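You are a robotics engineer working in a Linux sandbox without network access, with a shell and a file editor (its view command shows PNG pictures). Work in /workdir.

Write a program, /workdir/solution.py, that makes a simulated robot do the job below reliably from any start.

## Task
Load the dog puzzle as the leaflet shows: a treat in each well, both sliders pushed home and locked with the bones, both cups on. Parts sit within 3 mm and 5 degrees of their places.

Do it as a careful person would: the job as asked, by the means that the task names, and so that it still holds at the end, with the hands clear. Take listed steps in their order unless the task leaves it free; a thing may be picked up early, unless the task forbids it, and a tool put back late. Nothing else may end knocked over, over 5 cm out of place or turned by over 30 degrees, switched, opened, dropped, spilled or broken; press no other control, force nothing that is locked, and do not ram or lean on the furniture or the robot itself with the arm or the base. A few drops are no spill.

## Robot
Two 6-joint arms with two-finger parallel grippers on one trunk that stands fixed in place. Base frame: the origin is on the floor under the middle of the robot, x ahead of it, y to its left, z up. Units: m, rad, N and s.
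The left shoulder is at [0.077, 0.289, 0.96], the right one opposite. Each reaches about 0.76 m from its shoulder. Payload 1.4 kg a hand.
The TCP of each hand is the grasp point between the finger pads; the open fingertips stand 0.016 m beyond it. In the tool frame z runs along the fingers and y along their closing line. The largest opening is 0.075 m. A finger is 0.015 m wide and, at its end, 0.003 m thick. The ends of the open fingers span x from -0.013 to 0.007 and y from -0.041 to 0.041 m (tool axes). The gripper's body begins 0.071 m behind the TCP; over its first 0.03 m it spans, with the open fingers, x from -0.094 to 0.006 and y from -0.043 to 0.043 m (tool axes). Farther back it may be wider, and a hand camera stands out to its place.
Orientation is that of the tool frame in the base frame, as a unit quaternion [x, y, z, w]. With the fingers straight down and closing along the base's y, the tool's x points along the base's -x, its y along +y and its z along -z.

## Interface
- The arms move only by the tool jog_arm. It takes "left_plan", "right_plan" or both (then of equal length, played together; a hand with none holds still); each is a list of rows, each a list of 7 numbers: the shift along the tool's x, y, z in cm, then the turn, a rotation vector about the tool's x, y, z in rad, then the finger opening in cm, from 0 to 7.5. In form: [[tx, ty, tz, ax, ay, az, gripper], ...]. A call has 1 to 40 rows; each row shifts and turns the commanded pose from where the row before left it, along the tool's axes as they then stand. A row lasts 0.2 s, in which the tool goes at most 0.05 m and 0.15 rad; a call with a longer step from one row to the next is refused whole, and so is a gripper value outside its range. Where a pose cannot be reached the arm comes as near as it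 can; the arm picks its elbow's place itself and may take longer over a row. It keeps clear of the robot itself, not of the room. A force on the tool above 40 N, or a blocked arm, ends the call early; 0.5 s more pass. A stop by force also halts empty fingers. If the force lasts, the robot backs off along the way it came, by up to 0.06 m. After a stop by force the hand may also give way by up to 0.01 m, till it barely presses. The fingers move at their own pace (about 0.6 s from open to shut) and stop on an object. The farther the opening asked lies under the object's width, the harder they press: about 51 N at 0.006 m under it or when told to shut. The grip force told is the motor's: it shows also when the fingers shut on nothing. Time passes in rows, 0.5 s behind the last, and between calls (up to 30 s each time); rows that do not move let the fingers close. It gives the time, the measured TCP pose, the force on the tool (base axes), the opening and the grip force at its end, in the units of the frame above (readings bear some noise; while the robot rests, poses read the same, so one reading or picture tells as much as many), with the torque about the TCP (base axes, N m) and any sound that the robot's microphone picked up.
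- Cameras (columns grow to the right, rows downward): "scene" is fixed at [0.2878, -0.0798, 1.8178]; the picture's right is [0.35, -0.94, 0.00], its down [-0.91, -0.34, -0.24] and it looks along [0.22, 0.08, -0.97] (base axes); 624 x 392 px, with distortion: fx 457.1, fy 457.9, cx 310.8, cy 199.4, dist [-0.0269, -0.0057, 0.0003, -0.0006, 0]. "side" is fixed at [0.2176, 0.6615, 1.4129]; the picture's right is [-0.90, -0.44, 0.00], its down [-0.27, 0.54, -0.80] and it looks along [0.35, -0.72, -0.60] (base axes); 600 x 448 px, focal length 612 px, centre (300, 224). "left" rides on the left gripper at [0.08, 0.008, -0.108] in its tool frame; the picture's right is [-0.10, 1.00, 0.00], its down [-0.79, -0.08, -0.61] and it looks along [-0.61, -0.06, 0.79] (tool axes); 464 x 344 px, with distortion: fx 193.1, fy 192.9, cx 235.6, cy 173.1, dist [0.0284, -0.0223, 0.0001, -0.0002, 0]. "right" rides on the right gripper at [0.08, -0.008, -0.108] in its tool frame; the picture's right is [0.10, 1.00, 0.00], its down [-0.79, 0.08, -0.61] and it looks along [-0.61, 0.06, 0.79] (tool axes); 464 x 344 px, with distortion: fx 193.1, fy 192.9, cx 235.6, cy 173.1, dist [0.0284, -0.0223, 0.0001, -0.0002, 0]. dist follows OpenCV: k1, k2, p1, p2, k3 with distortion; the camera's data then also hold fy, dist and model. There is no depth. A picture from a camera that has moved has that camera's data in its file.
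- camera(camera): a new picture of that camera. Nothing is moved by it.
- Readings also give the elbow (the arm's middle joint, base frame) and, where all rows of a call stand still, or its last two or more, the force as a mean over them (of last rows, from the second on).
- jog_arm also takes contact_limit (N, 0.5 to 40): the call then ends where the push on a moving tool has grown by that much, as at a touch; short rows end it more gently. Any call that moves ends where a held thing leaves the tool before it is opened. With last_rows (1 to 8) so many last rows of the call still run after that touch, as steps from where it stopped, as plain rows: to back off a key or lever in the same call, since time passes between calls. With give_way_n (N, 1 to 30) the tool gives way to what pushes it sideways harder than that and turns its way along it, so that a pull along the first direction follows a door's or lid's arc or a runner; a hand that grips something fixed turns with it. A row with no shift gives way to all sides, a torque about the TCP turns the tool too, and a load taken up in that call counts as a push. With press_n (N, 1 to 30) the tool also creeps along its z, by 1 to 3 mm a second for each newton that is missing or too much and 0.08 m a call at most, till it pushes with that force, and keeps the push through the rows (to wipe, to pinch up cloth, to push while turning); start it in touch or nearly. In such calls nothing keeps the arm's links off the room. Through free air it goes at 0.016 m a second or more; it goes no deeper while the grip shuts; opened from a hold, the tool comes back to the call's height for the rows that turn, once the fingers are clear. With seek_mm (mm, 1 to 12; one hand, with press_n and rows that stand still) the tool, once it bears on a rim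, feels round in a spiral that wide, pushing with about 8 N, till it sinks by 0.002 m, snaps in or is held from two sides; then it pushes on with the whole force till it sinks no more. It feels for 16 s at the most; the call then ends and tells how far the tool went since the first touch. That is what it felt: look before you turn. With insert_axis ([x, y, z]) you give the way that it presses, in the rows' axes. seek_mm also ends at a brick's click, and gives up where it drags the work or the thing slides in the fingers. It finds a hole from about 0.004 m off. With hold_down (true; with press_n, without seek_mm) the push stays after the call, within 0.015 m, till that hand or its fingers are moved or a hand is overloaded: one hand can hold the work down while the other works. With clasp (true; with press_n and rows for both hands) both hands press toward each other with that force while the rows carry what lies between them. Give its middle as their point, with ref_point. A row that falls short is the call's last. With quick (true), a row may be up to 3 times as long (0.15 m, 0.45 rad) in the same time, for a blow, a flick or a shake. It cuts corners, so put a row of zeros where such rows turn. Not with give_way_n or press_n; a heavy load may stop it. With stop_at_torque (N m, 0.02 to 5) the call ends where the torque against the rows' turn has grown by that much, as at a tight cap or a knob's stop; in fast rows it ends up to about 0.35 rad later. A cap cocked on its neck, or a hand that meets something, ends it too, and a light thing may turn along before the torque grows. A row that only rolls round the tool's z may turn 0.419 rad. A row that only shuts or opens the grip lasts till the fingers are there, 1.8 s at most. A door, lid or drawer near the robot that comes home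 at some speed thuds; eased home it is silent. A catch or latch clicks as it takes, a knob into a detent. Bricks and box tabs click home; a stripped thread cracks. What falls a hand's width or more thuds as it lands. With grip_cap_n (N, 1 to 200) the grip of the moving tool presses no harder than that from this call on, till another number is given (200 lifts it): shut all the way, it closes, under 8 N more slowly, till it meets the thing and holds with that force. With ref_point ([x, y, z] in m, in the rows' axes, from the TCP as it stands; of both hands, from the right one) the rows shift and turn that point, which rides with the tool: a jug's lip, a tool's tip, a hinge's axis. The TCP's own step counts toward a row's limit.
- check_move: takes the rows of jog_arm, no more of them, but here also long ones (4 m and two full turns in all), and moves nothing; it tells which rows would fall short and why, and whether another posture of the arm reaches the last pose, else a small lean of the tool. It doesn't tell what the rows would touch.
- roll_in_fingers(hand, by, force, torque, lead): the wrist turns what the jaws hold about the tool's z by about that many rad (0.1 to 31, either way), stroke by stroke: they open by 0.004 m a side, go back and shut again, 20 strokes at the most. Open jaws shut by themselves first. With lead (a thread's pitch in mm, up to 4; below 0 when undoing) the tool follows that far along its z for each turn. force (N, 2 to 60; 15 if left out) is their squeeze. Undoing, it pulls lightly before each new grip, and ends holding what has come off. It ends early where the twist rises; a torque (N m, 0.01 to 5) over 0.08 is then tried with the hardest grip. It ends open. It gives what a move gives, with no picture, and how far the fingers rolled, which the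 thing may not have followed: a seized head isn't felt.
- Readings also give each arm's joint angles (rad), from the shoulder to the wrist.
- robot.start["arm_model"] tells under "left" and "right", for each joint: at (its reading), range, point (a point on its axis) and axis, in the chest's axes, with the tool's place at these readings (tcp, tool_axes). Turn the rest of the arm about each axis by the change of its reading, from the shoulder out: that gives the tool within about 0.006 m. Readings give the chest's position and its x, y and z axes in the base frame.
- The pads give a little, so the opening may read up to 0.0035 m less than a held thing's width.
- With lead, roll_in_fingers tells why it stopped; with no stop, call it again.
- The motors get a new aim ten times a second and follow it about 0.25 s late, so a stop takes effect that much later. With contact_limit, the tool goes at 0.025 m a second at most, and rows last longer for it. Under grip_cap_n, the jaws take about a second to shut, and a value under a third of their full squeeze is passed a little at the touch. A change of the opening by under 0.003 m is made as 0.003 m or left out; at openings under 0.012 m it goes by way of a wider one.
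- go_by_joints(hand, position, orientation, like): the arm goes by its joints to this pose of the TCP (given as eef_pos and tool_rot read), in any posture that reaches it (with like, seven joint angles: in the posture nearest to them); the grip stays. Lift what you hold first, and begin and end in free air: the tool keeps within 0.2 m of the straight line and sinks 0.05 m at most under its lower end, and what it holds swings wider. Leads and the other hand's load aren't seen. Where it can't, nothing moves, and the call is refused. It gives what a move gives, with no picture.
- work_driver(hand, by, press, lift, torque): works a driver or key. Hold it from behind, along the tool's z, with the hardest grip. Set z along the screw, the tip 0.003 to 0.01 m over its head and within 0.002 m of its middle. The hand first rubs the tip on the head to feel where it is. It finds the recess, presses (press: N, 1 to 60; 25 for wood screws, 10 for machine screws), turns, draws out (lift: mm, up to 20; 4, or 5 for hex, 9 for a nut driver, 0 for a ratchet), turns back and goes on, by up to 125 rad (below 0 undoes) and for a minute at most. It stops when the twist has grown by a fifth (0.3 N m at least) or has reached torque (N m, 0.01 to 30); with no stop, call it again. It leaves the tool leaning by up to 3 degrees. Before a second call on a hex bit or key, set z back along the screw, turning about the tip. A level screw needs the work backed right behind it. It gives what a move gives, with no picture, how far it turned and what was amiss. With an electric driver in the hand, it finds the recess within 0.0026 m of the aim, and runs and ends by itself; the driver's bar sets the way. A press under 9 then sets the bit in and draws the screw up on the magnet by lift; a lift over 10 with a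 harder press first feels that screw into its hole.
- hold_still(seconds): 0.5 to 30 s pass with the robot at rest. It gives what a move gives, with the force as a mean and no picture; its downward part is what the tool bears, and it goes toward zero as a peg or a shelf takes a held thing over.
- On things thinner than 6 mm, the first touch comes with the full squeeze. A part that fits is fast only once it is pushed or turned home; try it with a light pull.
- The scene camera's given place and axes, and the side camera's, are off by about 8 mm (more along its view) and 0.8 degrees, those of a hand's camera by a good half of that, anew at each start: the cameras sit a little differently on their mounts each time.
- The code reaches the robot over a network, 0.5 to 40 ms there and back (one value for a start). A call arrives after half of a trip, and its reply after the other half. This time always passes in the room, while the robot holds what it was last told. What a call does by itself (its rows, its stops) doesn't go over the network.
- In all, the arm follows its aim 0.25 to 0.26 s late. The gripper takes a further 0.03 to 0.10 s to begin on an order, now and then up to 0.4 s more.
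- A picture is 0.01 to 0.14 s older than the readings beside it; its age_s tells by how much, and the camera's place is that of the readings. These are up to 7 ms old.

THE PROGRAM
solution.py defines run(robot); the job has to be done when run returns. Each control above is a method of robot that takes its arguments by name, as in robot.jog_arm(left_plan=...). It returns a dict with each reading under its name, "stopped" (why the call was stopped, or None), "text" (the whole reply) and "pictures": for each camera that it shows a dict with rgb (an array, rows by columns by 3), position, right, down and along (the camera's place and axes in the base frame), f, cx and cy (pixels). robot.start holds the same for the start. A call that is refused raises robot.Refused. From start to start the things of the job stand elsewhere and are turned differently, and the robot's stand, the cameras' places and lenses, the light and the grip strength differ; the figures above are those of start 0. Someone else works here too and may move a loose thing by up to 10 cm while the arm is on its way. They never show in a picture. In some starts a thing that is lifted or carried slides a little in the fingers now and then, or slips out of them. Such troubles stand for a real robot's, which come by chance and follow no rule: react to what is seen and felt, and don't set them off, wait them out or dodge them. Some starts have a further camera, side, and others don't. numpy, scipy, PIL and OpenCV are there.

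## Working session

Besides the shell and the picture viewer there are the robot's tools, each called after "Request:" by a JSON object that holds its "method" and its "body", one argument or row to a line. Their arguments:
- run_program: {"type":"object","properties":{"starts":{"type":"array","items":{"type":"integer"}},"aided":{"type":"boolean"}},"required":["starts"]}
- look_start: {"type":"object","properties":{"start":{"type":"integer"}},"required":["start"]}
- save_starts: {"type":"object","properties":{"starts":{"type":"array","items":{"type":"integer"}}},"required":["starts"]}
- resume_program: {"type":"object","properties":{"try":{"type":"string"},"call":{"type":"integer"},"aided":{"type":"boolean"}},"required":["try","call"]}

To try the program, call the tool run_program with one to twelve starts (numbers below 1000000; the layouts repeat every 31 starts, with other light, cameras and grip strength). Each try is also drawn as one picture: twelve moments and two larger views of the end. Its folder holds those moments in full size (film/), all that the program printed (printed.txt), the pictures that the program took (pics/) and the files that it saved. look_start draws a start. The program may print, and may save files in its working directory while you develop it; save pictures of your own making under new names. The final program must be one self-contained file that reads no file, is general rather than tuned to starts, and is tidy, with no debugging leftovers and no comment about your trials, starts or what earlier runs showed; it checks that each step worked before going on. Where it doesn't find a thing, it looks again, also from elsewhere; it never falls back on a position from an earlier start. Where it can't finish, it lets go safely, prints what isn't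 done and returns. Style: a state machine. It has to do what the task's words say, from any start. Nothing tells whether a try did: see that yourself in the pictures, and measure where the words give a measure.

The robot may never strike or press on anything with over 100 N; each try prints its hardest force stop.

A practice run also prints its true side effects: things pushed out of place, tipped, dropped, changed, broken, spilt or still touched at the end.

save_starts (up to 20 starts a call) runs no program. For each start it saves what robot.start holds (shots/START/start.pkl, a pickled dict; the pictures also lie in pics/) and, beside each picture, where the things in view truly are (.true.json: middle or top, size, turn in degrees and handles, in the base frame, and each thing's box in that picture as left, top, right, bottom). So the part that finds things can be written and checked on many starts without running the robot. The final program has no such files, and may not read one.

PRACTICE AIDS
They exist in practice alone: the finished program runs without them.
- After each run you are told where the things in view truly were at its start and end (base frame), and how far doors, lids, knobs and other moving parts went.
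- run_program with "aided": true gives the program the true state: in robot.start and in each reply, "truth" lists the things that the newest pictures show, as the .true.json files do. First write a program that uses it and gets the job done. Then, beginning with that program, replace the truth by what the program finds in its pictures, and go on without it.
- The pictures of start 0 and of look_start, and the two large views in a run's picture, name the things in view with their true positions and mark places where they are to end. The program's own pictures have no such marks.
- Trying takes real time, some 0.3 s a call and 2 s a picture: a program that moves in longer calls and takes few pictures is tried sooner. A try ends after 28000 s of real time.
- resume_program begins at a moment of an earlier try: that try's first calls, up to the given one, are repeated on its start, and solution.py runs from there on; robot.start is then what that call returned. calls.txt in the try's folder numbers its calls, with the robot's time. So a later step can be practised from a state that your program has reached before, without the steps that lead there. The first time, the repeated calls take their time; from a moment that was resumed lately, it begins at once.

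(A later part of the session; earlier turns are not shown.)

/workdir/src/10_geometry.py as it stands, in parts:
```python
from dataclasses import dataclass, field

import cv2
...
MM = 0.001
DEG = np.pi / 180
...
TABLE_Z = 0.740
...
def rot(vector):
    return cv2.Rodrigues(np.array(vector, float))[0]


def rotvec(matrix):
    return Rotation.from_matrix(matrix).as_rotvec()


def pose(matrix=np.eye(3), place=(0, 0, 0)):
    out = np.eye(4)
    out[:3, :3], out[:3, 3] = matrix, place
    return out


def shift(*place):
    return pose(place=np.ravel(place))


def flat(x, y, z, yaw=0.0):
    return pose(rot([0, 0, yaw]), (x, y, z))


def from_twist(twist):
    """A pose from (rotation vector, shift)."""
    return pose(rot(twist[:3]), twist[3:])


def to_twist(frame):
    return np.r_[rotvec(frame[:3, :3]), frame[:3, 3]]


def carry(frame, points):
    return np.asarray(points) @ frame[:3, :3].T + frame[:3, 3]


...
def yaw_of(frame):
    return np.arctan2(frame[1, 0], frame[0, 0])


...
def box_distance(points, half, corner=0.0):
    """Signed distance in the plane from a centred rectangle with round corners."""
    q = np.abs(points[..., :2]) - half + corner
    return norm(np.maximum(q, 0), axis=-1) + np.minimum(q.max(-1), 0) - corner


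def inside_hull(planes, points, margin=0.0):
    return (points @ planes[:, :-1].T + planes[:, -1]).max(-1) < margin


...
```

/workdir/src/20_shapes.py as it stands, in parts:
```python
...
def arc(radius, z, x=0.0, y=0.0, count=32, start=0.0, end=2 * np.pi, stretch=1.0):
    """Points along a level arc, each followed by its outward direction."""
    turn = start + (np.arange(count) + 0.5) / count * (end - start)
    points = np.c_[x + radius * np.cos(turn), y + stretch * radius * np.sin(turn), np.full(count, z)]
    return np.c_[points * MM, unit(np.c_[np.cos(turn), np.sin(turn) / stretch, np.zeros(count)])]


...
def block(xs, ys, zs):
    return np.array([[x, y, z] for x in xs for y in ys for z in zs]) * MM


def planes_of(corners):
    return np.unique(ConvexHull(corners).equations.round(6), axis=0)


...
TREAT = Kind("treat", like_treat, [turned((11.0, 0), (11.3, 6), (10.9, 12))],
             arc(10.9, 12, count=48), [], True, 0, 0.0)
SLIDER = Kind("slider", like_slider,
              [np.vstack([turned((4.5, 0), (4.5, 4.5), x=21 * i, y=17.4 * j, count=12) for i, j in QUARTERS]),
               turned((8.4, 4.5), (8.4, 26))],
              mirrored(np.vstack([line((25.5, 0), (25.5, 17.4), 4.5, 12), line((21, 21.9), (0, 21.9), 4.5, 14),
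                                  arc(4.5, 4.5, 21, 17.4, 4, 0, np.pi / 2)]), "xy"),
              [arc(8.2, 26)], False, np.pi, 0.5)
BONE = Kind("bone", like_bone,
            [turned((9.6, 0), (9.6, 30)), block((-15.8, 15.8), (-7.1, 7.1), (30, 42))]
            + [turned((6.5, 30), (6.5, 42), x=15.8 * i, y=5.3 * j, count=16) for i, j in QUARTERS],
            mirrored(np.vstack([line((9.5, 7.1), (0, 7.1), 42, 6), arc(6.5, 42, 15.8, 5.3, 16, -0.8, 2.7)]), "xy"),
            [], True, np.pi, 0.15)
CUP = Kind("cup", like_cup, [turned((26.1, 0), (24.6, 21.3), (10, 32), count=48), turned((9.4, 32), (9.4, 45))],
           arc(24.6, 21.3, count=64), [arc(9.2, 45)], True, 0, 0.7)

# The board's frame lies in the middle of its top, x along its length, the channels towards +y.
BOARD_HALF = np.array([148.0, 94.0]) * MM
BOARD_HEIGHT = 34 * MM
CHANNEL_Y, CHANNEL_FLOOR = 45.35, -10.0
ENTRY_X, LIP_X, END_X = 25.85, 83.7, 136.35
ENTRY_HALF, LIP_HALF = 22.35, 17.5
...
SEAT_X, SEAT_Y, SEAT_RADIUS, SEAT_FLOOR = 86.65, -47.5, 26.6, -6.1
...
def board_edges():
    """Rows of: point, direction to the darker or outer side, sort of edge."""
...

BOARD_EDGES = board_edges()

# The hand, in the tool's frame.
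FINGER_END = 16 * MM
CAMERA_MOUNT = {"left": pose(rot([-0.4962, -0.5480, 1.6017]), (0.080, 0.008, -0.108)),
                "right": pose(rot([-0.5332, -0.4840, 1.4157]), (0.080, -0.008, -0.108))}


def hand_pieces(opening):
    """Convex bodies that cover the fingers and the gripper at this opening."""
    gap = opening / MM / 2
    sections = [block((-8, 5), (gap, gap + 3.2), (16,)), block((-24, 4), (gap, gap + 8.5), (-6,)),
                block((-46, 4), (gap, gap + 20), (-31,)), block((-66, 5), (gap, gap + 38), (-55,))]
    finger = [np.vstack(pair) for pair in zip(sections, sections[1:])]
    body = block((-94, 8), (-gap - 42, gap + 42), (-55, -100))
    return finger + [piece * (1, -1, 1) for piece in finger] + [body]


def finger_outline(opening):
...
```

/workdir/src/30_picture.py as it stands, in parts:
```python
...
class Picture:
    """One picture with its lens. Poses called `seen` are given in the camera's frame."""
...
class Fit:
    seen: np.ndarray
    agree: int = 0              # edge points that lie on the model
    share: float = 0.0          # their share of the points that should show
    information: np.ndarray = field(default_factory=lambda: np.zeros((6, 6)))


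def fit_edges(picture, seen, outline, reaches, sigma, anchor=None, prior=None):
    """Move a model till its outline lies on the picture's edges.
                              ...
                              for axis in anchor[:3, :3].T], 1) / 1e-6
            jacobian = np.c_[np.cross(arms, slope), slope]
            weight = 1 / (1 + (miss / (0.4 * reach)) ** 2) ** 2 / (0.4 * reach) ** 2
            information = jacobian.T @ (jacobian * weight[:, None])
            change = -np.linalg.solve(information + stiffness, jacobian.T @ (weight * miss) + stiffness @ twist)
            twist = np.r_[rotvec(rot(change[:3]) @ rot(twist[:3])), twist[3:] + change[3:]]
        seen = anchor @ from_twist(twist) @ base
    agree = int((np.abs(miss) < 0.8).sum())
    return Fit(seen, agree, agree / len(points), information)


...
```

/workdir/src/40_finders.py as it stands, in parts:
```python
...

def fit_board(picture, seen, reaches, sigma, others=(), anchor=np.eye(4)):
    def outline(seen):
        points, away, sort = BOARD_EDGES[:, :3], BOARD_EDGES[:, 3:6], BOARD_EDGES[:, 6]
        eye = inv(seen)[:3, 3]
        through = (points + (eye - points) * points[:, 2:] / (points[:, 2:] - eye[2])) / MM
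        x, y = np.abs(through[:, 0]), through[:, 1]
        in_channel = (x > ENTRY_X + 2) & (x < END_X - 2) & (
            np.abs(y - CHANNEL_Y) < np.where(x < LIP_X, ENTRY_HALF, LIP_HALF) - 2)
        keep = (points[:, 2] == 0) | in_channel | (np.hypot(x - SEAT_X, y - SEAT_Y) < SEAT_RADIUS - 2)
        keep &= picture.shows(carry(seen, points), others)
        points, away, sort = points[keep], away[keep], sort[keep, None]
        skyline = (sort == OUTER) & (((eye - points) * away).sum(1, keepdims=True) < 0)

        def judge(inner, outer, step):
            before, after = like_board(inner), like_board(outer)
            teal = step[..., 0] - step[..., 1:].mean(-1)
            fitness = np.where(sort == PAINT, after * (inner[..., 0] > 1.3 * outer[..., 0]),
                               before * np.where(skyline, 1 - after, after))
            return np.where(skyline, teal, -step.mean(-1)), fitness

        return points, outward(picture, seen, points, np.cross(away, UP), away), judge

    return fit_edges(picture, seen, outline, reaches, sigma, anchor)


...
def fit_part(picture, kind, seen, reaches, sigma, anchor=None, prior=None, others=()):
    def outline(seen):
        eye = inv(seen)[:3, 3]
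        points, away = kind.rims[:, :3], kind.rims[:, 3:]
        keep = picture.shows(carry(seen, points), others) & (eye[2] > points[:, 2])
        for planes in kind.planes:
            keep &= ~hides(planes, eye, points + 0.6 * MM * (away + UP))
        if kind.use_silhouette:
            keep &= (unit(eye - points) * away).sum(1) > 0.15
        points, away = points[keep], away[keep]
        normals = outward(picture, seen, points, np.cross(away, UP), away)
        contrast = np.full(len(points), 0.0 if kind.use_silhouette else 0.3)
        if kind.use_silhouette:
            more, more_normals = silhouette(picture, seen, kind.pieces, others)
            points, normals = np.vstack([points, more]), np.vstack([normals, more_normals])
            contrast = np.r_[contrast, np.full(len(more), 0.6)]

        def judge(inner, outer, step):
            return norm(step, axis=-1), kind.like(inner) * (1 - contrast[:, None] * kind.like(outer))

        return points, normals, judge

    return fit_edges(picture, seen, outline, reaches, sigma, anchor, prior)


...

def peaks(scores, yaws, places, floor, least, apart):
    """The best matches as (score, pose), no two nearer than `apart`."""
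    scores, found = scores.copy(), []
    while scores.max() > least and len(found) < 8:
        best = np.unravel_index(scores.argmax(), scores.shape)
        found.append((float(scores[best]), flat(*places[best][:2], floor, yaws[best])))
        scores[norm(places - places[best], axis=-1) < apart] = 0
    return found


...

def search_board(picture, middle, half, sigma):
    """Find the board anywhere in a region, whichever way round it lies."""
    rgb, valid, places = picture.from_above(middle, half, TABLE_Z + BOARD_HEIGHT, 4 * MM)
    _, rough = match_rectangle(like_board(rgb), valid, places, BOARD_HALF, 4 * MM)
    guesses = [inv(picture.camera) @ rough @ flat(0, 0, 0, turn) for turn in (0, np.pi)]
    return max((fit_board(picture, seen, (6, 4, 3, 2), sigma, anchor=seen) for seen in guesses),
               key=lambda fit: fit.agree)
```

View /workdir/v/a.png

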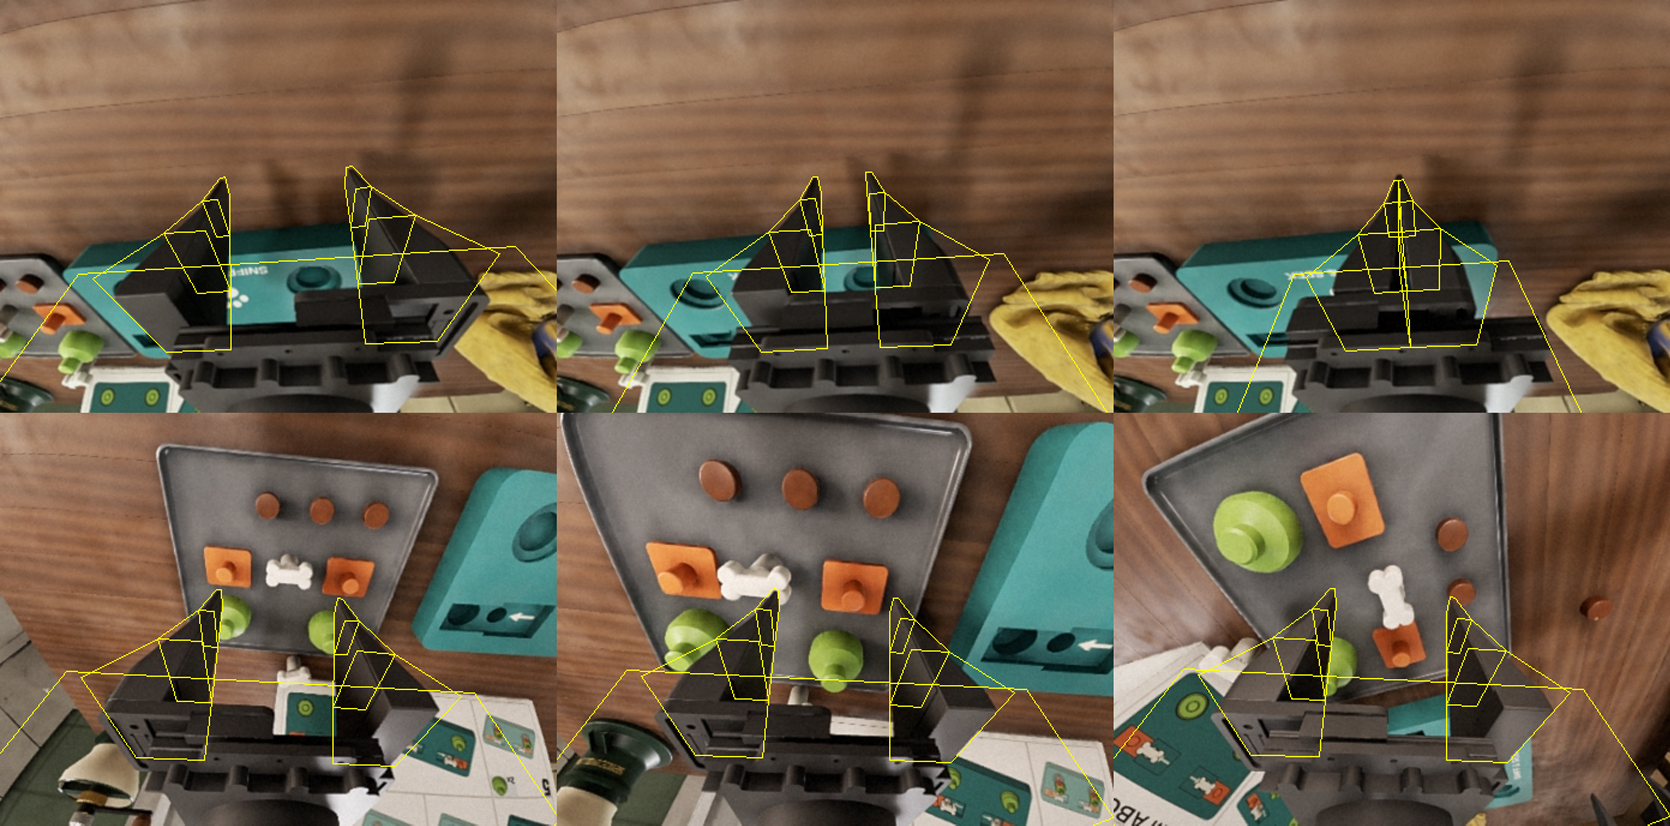

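```bash
cd /workdir; python3 - <<'E'
import re
p='src/10_geometry.py'; s=open(p).read()
s=s.replace('''from dataclasses import dataclass, field
''','''from collections import Counter
from dataclasses import dataclass, field
from enum import Enum, auto
''')
s=s.replace('''def pose(matrix=np.eye(3), place=(0, 0, 0)):
    out = np.eye(4)
    out[:3, :3], out[:3, 3] = matrix, place
    return out
''','''def about(axis, angle):
    """Rotations about the x, y or z axis (0, 1, 2), one for each angle."""
    out = np.zeros(np.shape(angle) + (3, 3))
    a, b = (axis + 1) % 3, (axis + 2) % 3
    out[..., axis, axis] = 1
    out[..., a, a] = out[..., b, b] = np.cos(angle)
    out[..., b, a], out[..., a, b] = np.sin(angle), -np.sin(angle)
    return out


def pose(matrix=np.eye(3), place=(0, 0, 0)):
    out = np.zeros(np.shape(matrix)[:-2] + (4, 4))
    out[..., :3, :3], out[..., :3, 3], out[..., 3, 3] = matrix, place, 1
    return out
''')
s=s.replace('''def carry(frame, points):
    return np.asarray(points) @ frame[:3, :3].T + frame[:3, 3]
''','''def raised(frame, height):
    return shift(0, 0, height) @ frame


def between(start, end, share):
    turn = rotvec(end[:3, :3] @ start[:3, :3].T)
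    return pose(rot(share * turn) @ start[:3, :3], start[:3, 3] + share * (end - start)[:3, 3])


def apart(a, b):
    """The distance and the angle between two poses."""
    return norm((a - b)[:3, 3]), norm(rotvec(a[:3, :3].T @ b[:3, :3]))


def carry(frame, points):
    return np.asarray(points) @ frame[:3, :3].T + frame[:3, 3]
''')
s=s.replace('''def inside_hull(''','''def prism_distance(beside, above):
    """Signed distance from an upright prism, given those from its walls and from its top."""
    return np.hypot(np.maximum(beside, 0), np.maximum(above, 0)) + np.minimum(np.maximum(beside, above), 0)


def inside_hull(''')
open(p,'w').write(s)
p='src/30_picture.py'; s=open(p).read()
s=s.replace('''    information: np.ndarray = field(default_factory=lambda: np.zeros((6, 6)))
''','''    anchor: np.ndarray = None   # the frame in which the information is given
    information: np.ndarray = None
''').replace("agree / len(points), information)","agree / len(points), anchor, information)")
open(p,'w').write(s)
p='src/20_shapes.py'; s=open(p).read()
s=s.replace('''FINGER_END = 16 * MM
CAMERA_MOUNT = {"left": pose(rot([-0.4962, -0.5480, 1.6017]), (0.080, 0.008, -0.108)),
                "right": pose(rot([-0.5332, -0.4840, 1.4157]), (0.080, -0.008, -0.108))}
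''','''WIDE_OPEN = 75 * MM
PAD = np.array([-2.5, 0, 9.5]) * MM          # the middle of the fingertips
DOWNWARD = np.diag([-1.0, 1.0, -1.0])
''')
s=s.replace('''block((-66, 5), (gap, gap + 38), (-55,))]''','''block((-62, 4), (gap, gap + 33), (-58,))]''')
s=s.replace('''    body = block((-94, 8), (-gap - 42, gap + 42), (-55, -100))
    return finger + [piece * (1, -1, 1) for piece in finger] + [body]
''','''    rack = block((-72, 6), (-gap - 33, gap + 33), (-58, -71))
    body = block((-94, 8), (-62, 62), (-71, -110))
    return finger + [piece * (1, -1, 1) for piece in finger] + [rack, body]


def hand_points(opening):
    """Points on the fingers, the gripper and its camera."""
    camera = block((60, 115), (-30, 30), (-95, -140))
    points = []
    for corners in [*hand_pieces(opening), camera]:
        lattice = np.stack(np.meshgrid(*[np.linspace(0, 1, 4)] * 3), -1).reshape(-1, 1, 3)
        lattice = lattice[(lattice % 1 == 0).any(-1).ravel()]
        points.append(np.prod(1 - np.abs(lattice - block(*[(0, 1)] * 3) / MM), -1) @ corners)
    return np.vstack(points)
''')
s=s.replace('''BOARD_EDGES = board_edges()
''','''BOARD_EDGES = board_edges()


def recess_distances(points):
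    """Signed distances in the plane from the nearer channel and the nearer cup seat."""
    folded = np.stack([np.abs(points[..., 0]), points[..., 1]], -1) / MM
    entry, lips = (box_distance(folded - ((ENTRY_X + end) / 2, CHANNEL_Y), np.array([(end - ENTRY_X) / 2, half]))
                   for end, half in ((LIP_X, ENTRY_HALF), (END_X, LIP_HALF)))
    return np.minimum(entry, lips) * MM, (norm(folded - (SEAT_X, SEAT_Y), axis=-1) - SEAT_RADIUS) * MM


def board_distance(points):
    outer, (channel, seat), z = box_distance(points, BOARD_HALF, 16 * MM), recess_distances(points), points[..., 2]
    return np.min([prism_distance(np.max([outer, -channel, -seat], 0), z),
                   prism_distance(np.maximum(outer, -channel), z - SEAT_FLOOR * MM),
                   prism_distance(outer, z - CHANNEL_FLOOR * MM)], 0)

''')
s=s.replace('''           arc(24.6, 21.3, count=64), [arc(9.2, 45)], True, 0, 0.7)
''','''           arc(24.6, 21.3, count=64), [arc(9.2, 45)], True, 0, 0.7)
KINDS = [CUP, SLIDER, BONE, TREAT]
''')
open(p,'w').write(s)
p='src/40_finders.py'; s=open(p).read()
s=s.replace("least, apart)","least, spacing)").replace("nearer than `apart`","nearer than `spacing`").replace("axis=-1) < apart]","axis=-1) < spacing]")
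s=s.replace("(6, 4, 3, 2), sigma, anchor=seen) for seen in guesses)","reaches, sigma, others, seen) for seen in guesses)").replace("def search_board(picture, middle, half, sigma):","def search_board(picture, middle, half, reaches, sigma, others=()):")
s=s.replace("def fit_board(picture, seen, reaches, sigma, others=(), anchor=np.eye(4)):","def fit_board(picture, seen, reaches, sigma, others=(), anchor=None, prior=None):").replace('''    return fit_edges(picture, seen, outline, reaches, sigma, anchor)
''','''    return fit_edges(picture, seen, outline, reaches, sigma, anchor, prior)
''')
open(p,'w').write(s)
E
cat > src/50_arm.py <<'E'


# ---------------------------------------------------------------- the arms
# The joints, in order: turn, shoulder, elbow, wrist pitch, wrist sway, roll.

SHOULDER_OUT, UPPER_ARM, FOREARM, FOREARM_BEND, WRIST_LINK = 0.020, 0.2640, 0.2522, 0.2401, 0.0740
WRIST_TO_TCP = np.array([0.0440, 0.0, 0.1663])
JOINT_LOW = np.array([-1.8, -1.535, 0.35, -1.535, -1.535, -2.059])
JOINT_HIGH = np.array([1.8, 2.059, 3.05, 1.535, 1.535, 2.059])

# How a real arm differs from its readings: what to expect of each term, and how sure that is.
OFFSET, WANDER, SAG, PLAY, STAND, MOUNT = range(6)
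ERROR_MEAN = np.array([[0] * 6, [0] * 6, [0, 23, 44, 14, 17, 0], [2.9, 1.2, 0.8, 0.8, 1.5, 1.3], [0] * 6, [0] * 6]) / 1e3
ERROR_SIGMA = np.array([[25, 30, 30, 50, 30, 30], [1.5, 1.5, 2, 2.5, 2.5, 2.5], [0, 12, 20, 15, 15, 0], [0.8] * 6,
                        [15, 15, 3, 8, 8, 8], [8, 8, 8, 4, 4, 4]]) / 1e3


def forward(joints):
    turn, shoulder, elbow, pitch, sway, roll = np.moveaxis(joints, -1, 0)
    links = [(UPPER_ARM, shoulder), (FOREARM, shoulder + elbow - FOREARM_BEND), (WRIST_LINK, shoulder + elbow + pitch)]
    out = SHOULDER_OUT + sum(length * np.sin(angle) for length, angle in links)
    up = sum(length * np.cos(angle) for length, angle in links)
    matrix = about(2, turn) @ about(1, shoulder + elbow + pitch) @ about(0, sway) @ about(2, roll)
    return pose(matrix, np.stack([out * np.cos(turn), out * np.sin(turn), up], -1) + matrix @ WRIST_TO_TCP)


def inverse(frame):
    """The joints for a tool pose; beyond its reach the arm is stretched out."""
    x, y, z = np.moveaxis(frame[..., :3, 3] - frame[..., :3, :3] @ WRIST_TO_TCP, -1, 0)
    turn = np.arctan2(y, x)
    m = about(2, -turn) @ frame[..., :3, :3]
    hand = np.arctan2(m[..., 0, 2], m[..., 2, 2]) % (2 * np.pi)
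    out, up = np.hypot(x, y) - SHOULDER_OUT - WRIST_LINK * np.sin(hand), z - WRIST_LINK * np.cos(hand)
    bend = np.arccos(np.clip((out ** 2 + up ** 2 - UPPER_ARM ** 2 - FOREARM ** 2) / (2 * UPPER_ARM * FOREARM), -1, 1))
    shoulder = np.arctan2(out, up) - np.arctan2(FOREARM * np.sin(bend), UPPER_ARM + FOREARM * np.cos(bend))
    elbow = bend + FOREARM_BEND
    return np.stack([turn, shoulder, elbow, hand - shoulder - elbow, np.arcsin(np.clip(-m[..., 1, 2], -1, 1)),
                     np.arctan2(m[..., 1, 0], m[..., 1, 1])], -1)


def joint_room(joints):
    return np.minimum(joints - JOINT_LOW, JOINT_HIGH - joints).min(-1)


def joint_loads(joints):
    """The arm's own weight on each joint, up to a factor."""
    _, shoulder, elbow, pitch, sway, roll = np.moveaxis(joints, -1, 0)
    hand = shoulder + elbow + pitch
    lever = about(0, sway) @ about(2, roll) @ np.array([0.022, 0, 0.1]) + (0, 0, WRIST_LINK)
    upper, fore = UPPER_ARM * np.sin(shoulder), FOREARM * np.sin(shoulder + elbow - FOREARM_BEND)
    last = lever[..., 0] * np.cos(hand) + lever[..., 2] * np.sin(hand)
    return np.stack([0 * hand, 2.5 * upper + 1.5 * fore + 0.5 * last, 1.5 * fore + 0.5 * last, 5 * last,
                     -5 * lever[..., 1] * np.cos(hand), 0 * hand], -1)


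class Belief:
    """A Kalman filter for what no reading tells: the errors of both arms, and the board's place."""

    def __init__(self):
        self.mean = np.r_[ERROR_MEAN.ravel(), ERROR_MEAN.ravel(), 0, 0, 0]
        self.cov = np.diag(np.r_[ERROR_SIGMA.ravel(), ERROR_SIGMA.ravel(), 1, 1, 1] ** 2)
        self.of_arm = dict(zip(("left", "right"), np.arange(72).reshape(2, 6, 6)))
        self.of_board = np.arange(72, 75)

    def board(self, state=None):
        x, y, yaw = (self.mean if state is None else state)[self.of_board]
        return flat(x, y, TABLE_Z + BOARD_HEIGHT, yaw)

    def fade(self, index, kept, sigma):
        """Keep only a share of what is known about some terms."""
        self.mean[index] *= kept
        self.cov[index] *= kept
        self.cov[:, index] *= kept
        self.loosen(index, np.sqrt(1 - kept ** 2) * np.asarray(sigma))

    def loosen(self, index, sigma):
        self.cov[index, index] += np.square(sigma)

    def put_board(self, frame):
        self.fade(self.of_board, 0, (0.012, 0.012, 2 * DEG))
        self.mean[self.of_board] = *frame[:2, 3], yaw_of(frame)

    def update(self, predict, fit, noise, gate=np.inf):
        """Take in a fitted pose unless it is too surprising; predict(state) gives the pose to expect."""
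        def miss(state):
            return to_twist(inv(fit.anchor) @ fit.seen @ inv(predict(state)) @ fit.anchor)

        state = self.mean
        for _ in range(2):
            now = miss(state)
            slope = np.stack([now - miss(state + step) for step in 1e-6 * np.eye(len(state))], 1) / 1e-6
            spread = slope @ self.cov @ slope.T + noise
            news = now + slope @ (state - self.mean)
            gain = self.cov @ slope.T @ inv(spread)
            state = self.mean + gain @ news
        if news @ inv(spread) @ news > gate:
            return False
        self.mean, self.cov = state, self.cov - gain @ spread @ gain.T
        return True


class Trouble(Exception):
    """A move ended early."""


class Arm:
    """One arm. Its methods take and give true poses of the tool, as well as the belief knows them."""

    def __init__(self, robot, side, belief):
        self.robot, self.side, self.belief, self.index = robot, side, belief, belief.of_arm[side]
        points = robot.start["arm_model"][side]["point"]
        self.base = shift(np.add(robot.start["chest position"], (*points[0][:2], points[1][2])))
        self.reply = robot.start
        self.joints = self.joints_read()
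        self.aim, self.aim_known = self.joints, False
        self.slack = np.zeros(6)                             # where each joint lies in its play, -1 to 1
        self.droop = np.zeros(6)                             # a joint rests droop + friction short of its aim
        self.friction = np.array([4, 10, 8, 8, 7, 6]) / 1e3
        self.opening = WIDE_OPEN
        self.mount = inv(self.base @ forward(self.joints)) @ Picture(robot.start["pictures"][side]).told

    def read(self, name):
        return self.reply[f"{self.side}_{name}"]

    def joints_read(self):
        reading = pose(Rotation.from_quat(self.read("tool_rot")).as_matrix(), self.read("eef_pos"))
        return inverse(inv(self.base) @ reading)

    def errors(self, state=None):
        return (self.belief.mean if state is None else state)[self.index]

    def pose(self, state=None, joints=None):
        errors, joints = self.errors(state), self.joints if joints is None else joints
        true = joints + errors[OFFSET] + errors[WANDER] + errors[SAG] * joint_loads(joints) + errors[PLAY] * self.slack
        return self.base @ from_twist(errors[STAND]) @ forward(true)

    def lens(self, state=None):
        """The hand's camera in the tool's frame."""
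        return self.mount @ from_twist(self.errors(state)[MOUNT])

    def joints_for(self, frames):
        errors = self.errors()
        true = inverse(inv(self.base @ from_twist(errors[STAND])) @ frames)
        joints = unloaded = true - errors[OFFSET] - errors[WANDER] - errors[PLAY] * self.slack
        for _ in range(3):
            joints = unloaded - errors[SAG] * joint_loads(joints)
        return joints

    def reaches(self, frames, room=0.05):
        return joint_room(self.joints_for(frames)) > room

    def note_joints(self, joints):
        step = joints - self.joints
        self.belief.fade(self.index[WANDER], np.exp(-norm(step) / 0.3 - 0.02), ERROR_SIGMA[WANDER])
        self.slack = np.clip(self.slack - step / ERROR_MEAN[PLAY], -1, 1)
        self.joints = joints

    def jog(self, rows, **options):
        """Play rows of (shift, turn) with the present opening. Tells why they ended early, if they did."""
        plan = [[*map(float, np.r_[100 * row[3:], row[:3]]), round(100 * self.opening, 2)] for row in rows]
        self.reply = self.robot.jog_arm(**{f"{self.side}_plan": plan}, **options)
        self.note_joints(self.joints_read())
        early = self.reply["stopped"] or next((key for key in self.reply if "out of reach" in key), None)
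        if early or "press_n" in options:
            self.aim, self.aim_known = self.joints + self.droop, False
        return early

    def follow(self, path, pace=0.04, free=True):
        """Move through a list of joints, leading each joint by its friction and its play."""
        rows, last, lead, slack = [], self.joints, self.aim - self.joints, self.slack
        for joints in path:
            heading = np.sign(joints - last) * (np.abs(joints - last) > 0.0006)
            play = np.abs(self.errors()[PLAY]) * (heading + self.slack)
            lead = np.where(heading != 0, self.droop + heading * self.friction + play, lead)
            slack = np.where(heading != 0, -heading, slack)
            last, aim = joints, np.clip(joints + lead, JOINT_LOW + 0.003, JOINT_HIGH - 0.003)
            distance, angle = apart(forward(self.aim), forward(aim))
            count = int(max(distance / pace, angle / 0.12, np.abs(aim - self.aim).max() / 0.12)) + 1
            frames = forward(np.linspace(self.aim, aim, count + 1))
            rows += [to_twist(step) for step in inv(frames[:-1]) @ frames[1:]]
            self.aim = aim
        for first in range(0, len(rows), 40):
            early = self.jog(rows[first:first + 40])
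            if early:
                raise Trouble(early)
        short = np.clip(self.aim - self.joints - self.droop - heading * self.friction, -0.01, 0.01) * np.abs(heading)
        self.slack = np.where(np.abs(short) < 0.002, slack, self.slack)
        if free:
            self.droop += 0.35 * short
            self.friction = np.clip(self.friction + 0.25 * short * heading, 0.001, 0.03)

    def line(self, start, end, step=0.012):
        distance, angle = apart(start, end)
        count = int(max(distance / step, angle / 0.1)) + 1
        return [self.joints_for(between(start, end, (k + 1) / count)) for k in range(count)]

    def move(self, goal, step=0.012, free=True):
        """Go in a straight line."""
        self.follow(self.line(self.pose(), goal, step), free=free)

    def go_by_joints(self, joints):
        """Go through free air to a pose that is given whole, after which the aim is known again."""
        goal, mirror = self.base @ forward(joints), -1 if self.side == "left" else 1
        turn, shoulder, elbow, pitch, sway, roll = map(float, joints)
        self.reply = self.robot.go_by_joints(
            hand=self.side, position=goal[:3, 3].tolist(), orientation=Rotation.from_matrix(goal[:3, :3]).as_quat().tolist(),
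            like=[mirror * turn, shoulder, 0.0, elbow, pitch, np.pi / 2 + mirror * sway, mirror * roll])
        self.note_joints(self.joints_read())
        self.aim, self.aim_known = joints, not self.reply["stopped"]

    def grip(self, opening, force=None):
        self.opening = float(np.clip(opening, 0, WIDE_OPEN))
        self.jog([np.zeros(6)], **({"grip_cap_n": force} if force else {}))

    def look(self):
        picture = Picture(self.robot.camera(camera=self.side)["pictures"][self.side])
        self.note_joints(inverse(inv(self.base) @ picture.told @ inv(self.mount)))
        picture.camera = self.pose() @ self.lens()
        picture.blockers = [planes_of(piece) @ self.lens() for piece in hand_pieces(self.read("opening"))]
        return picture
E
```

```text
(no output)
```

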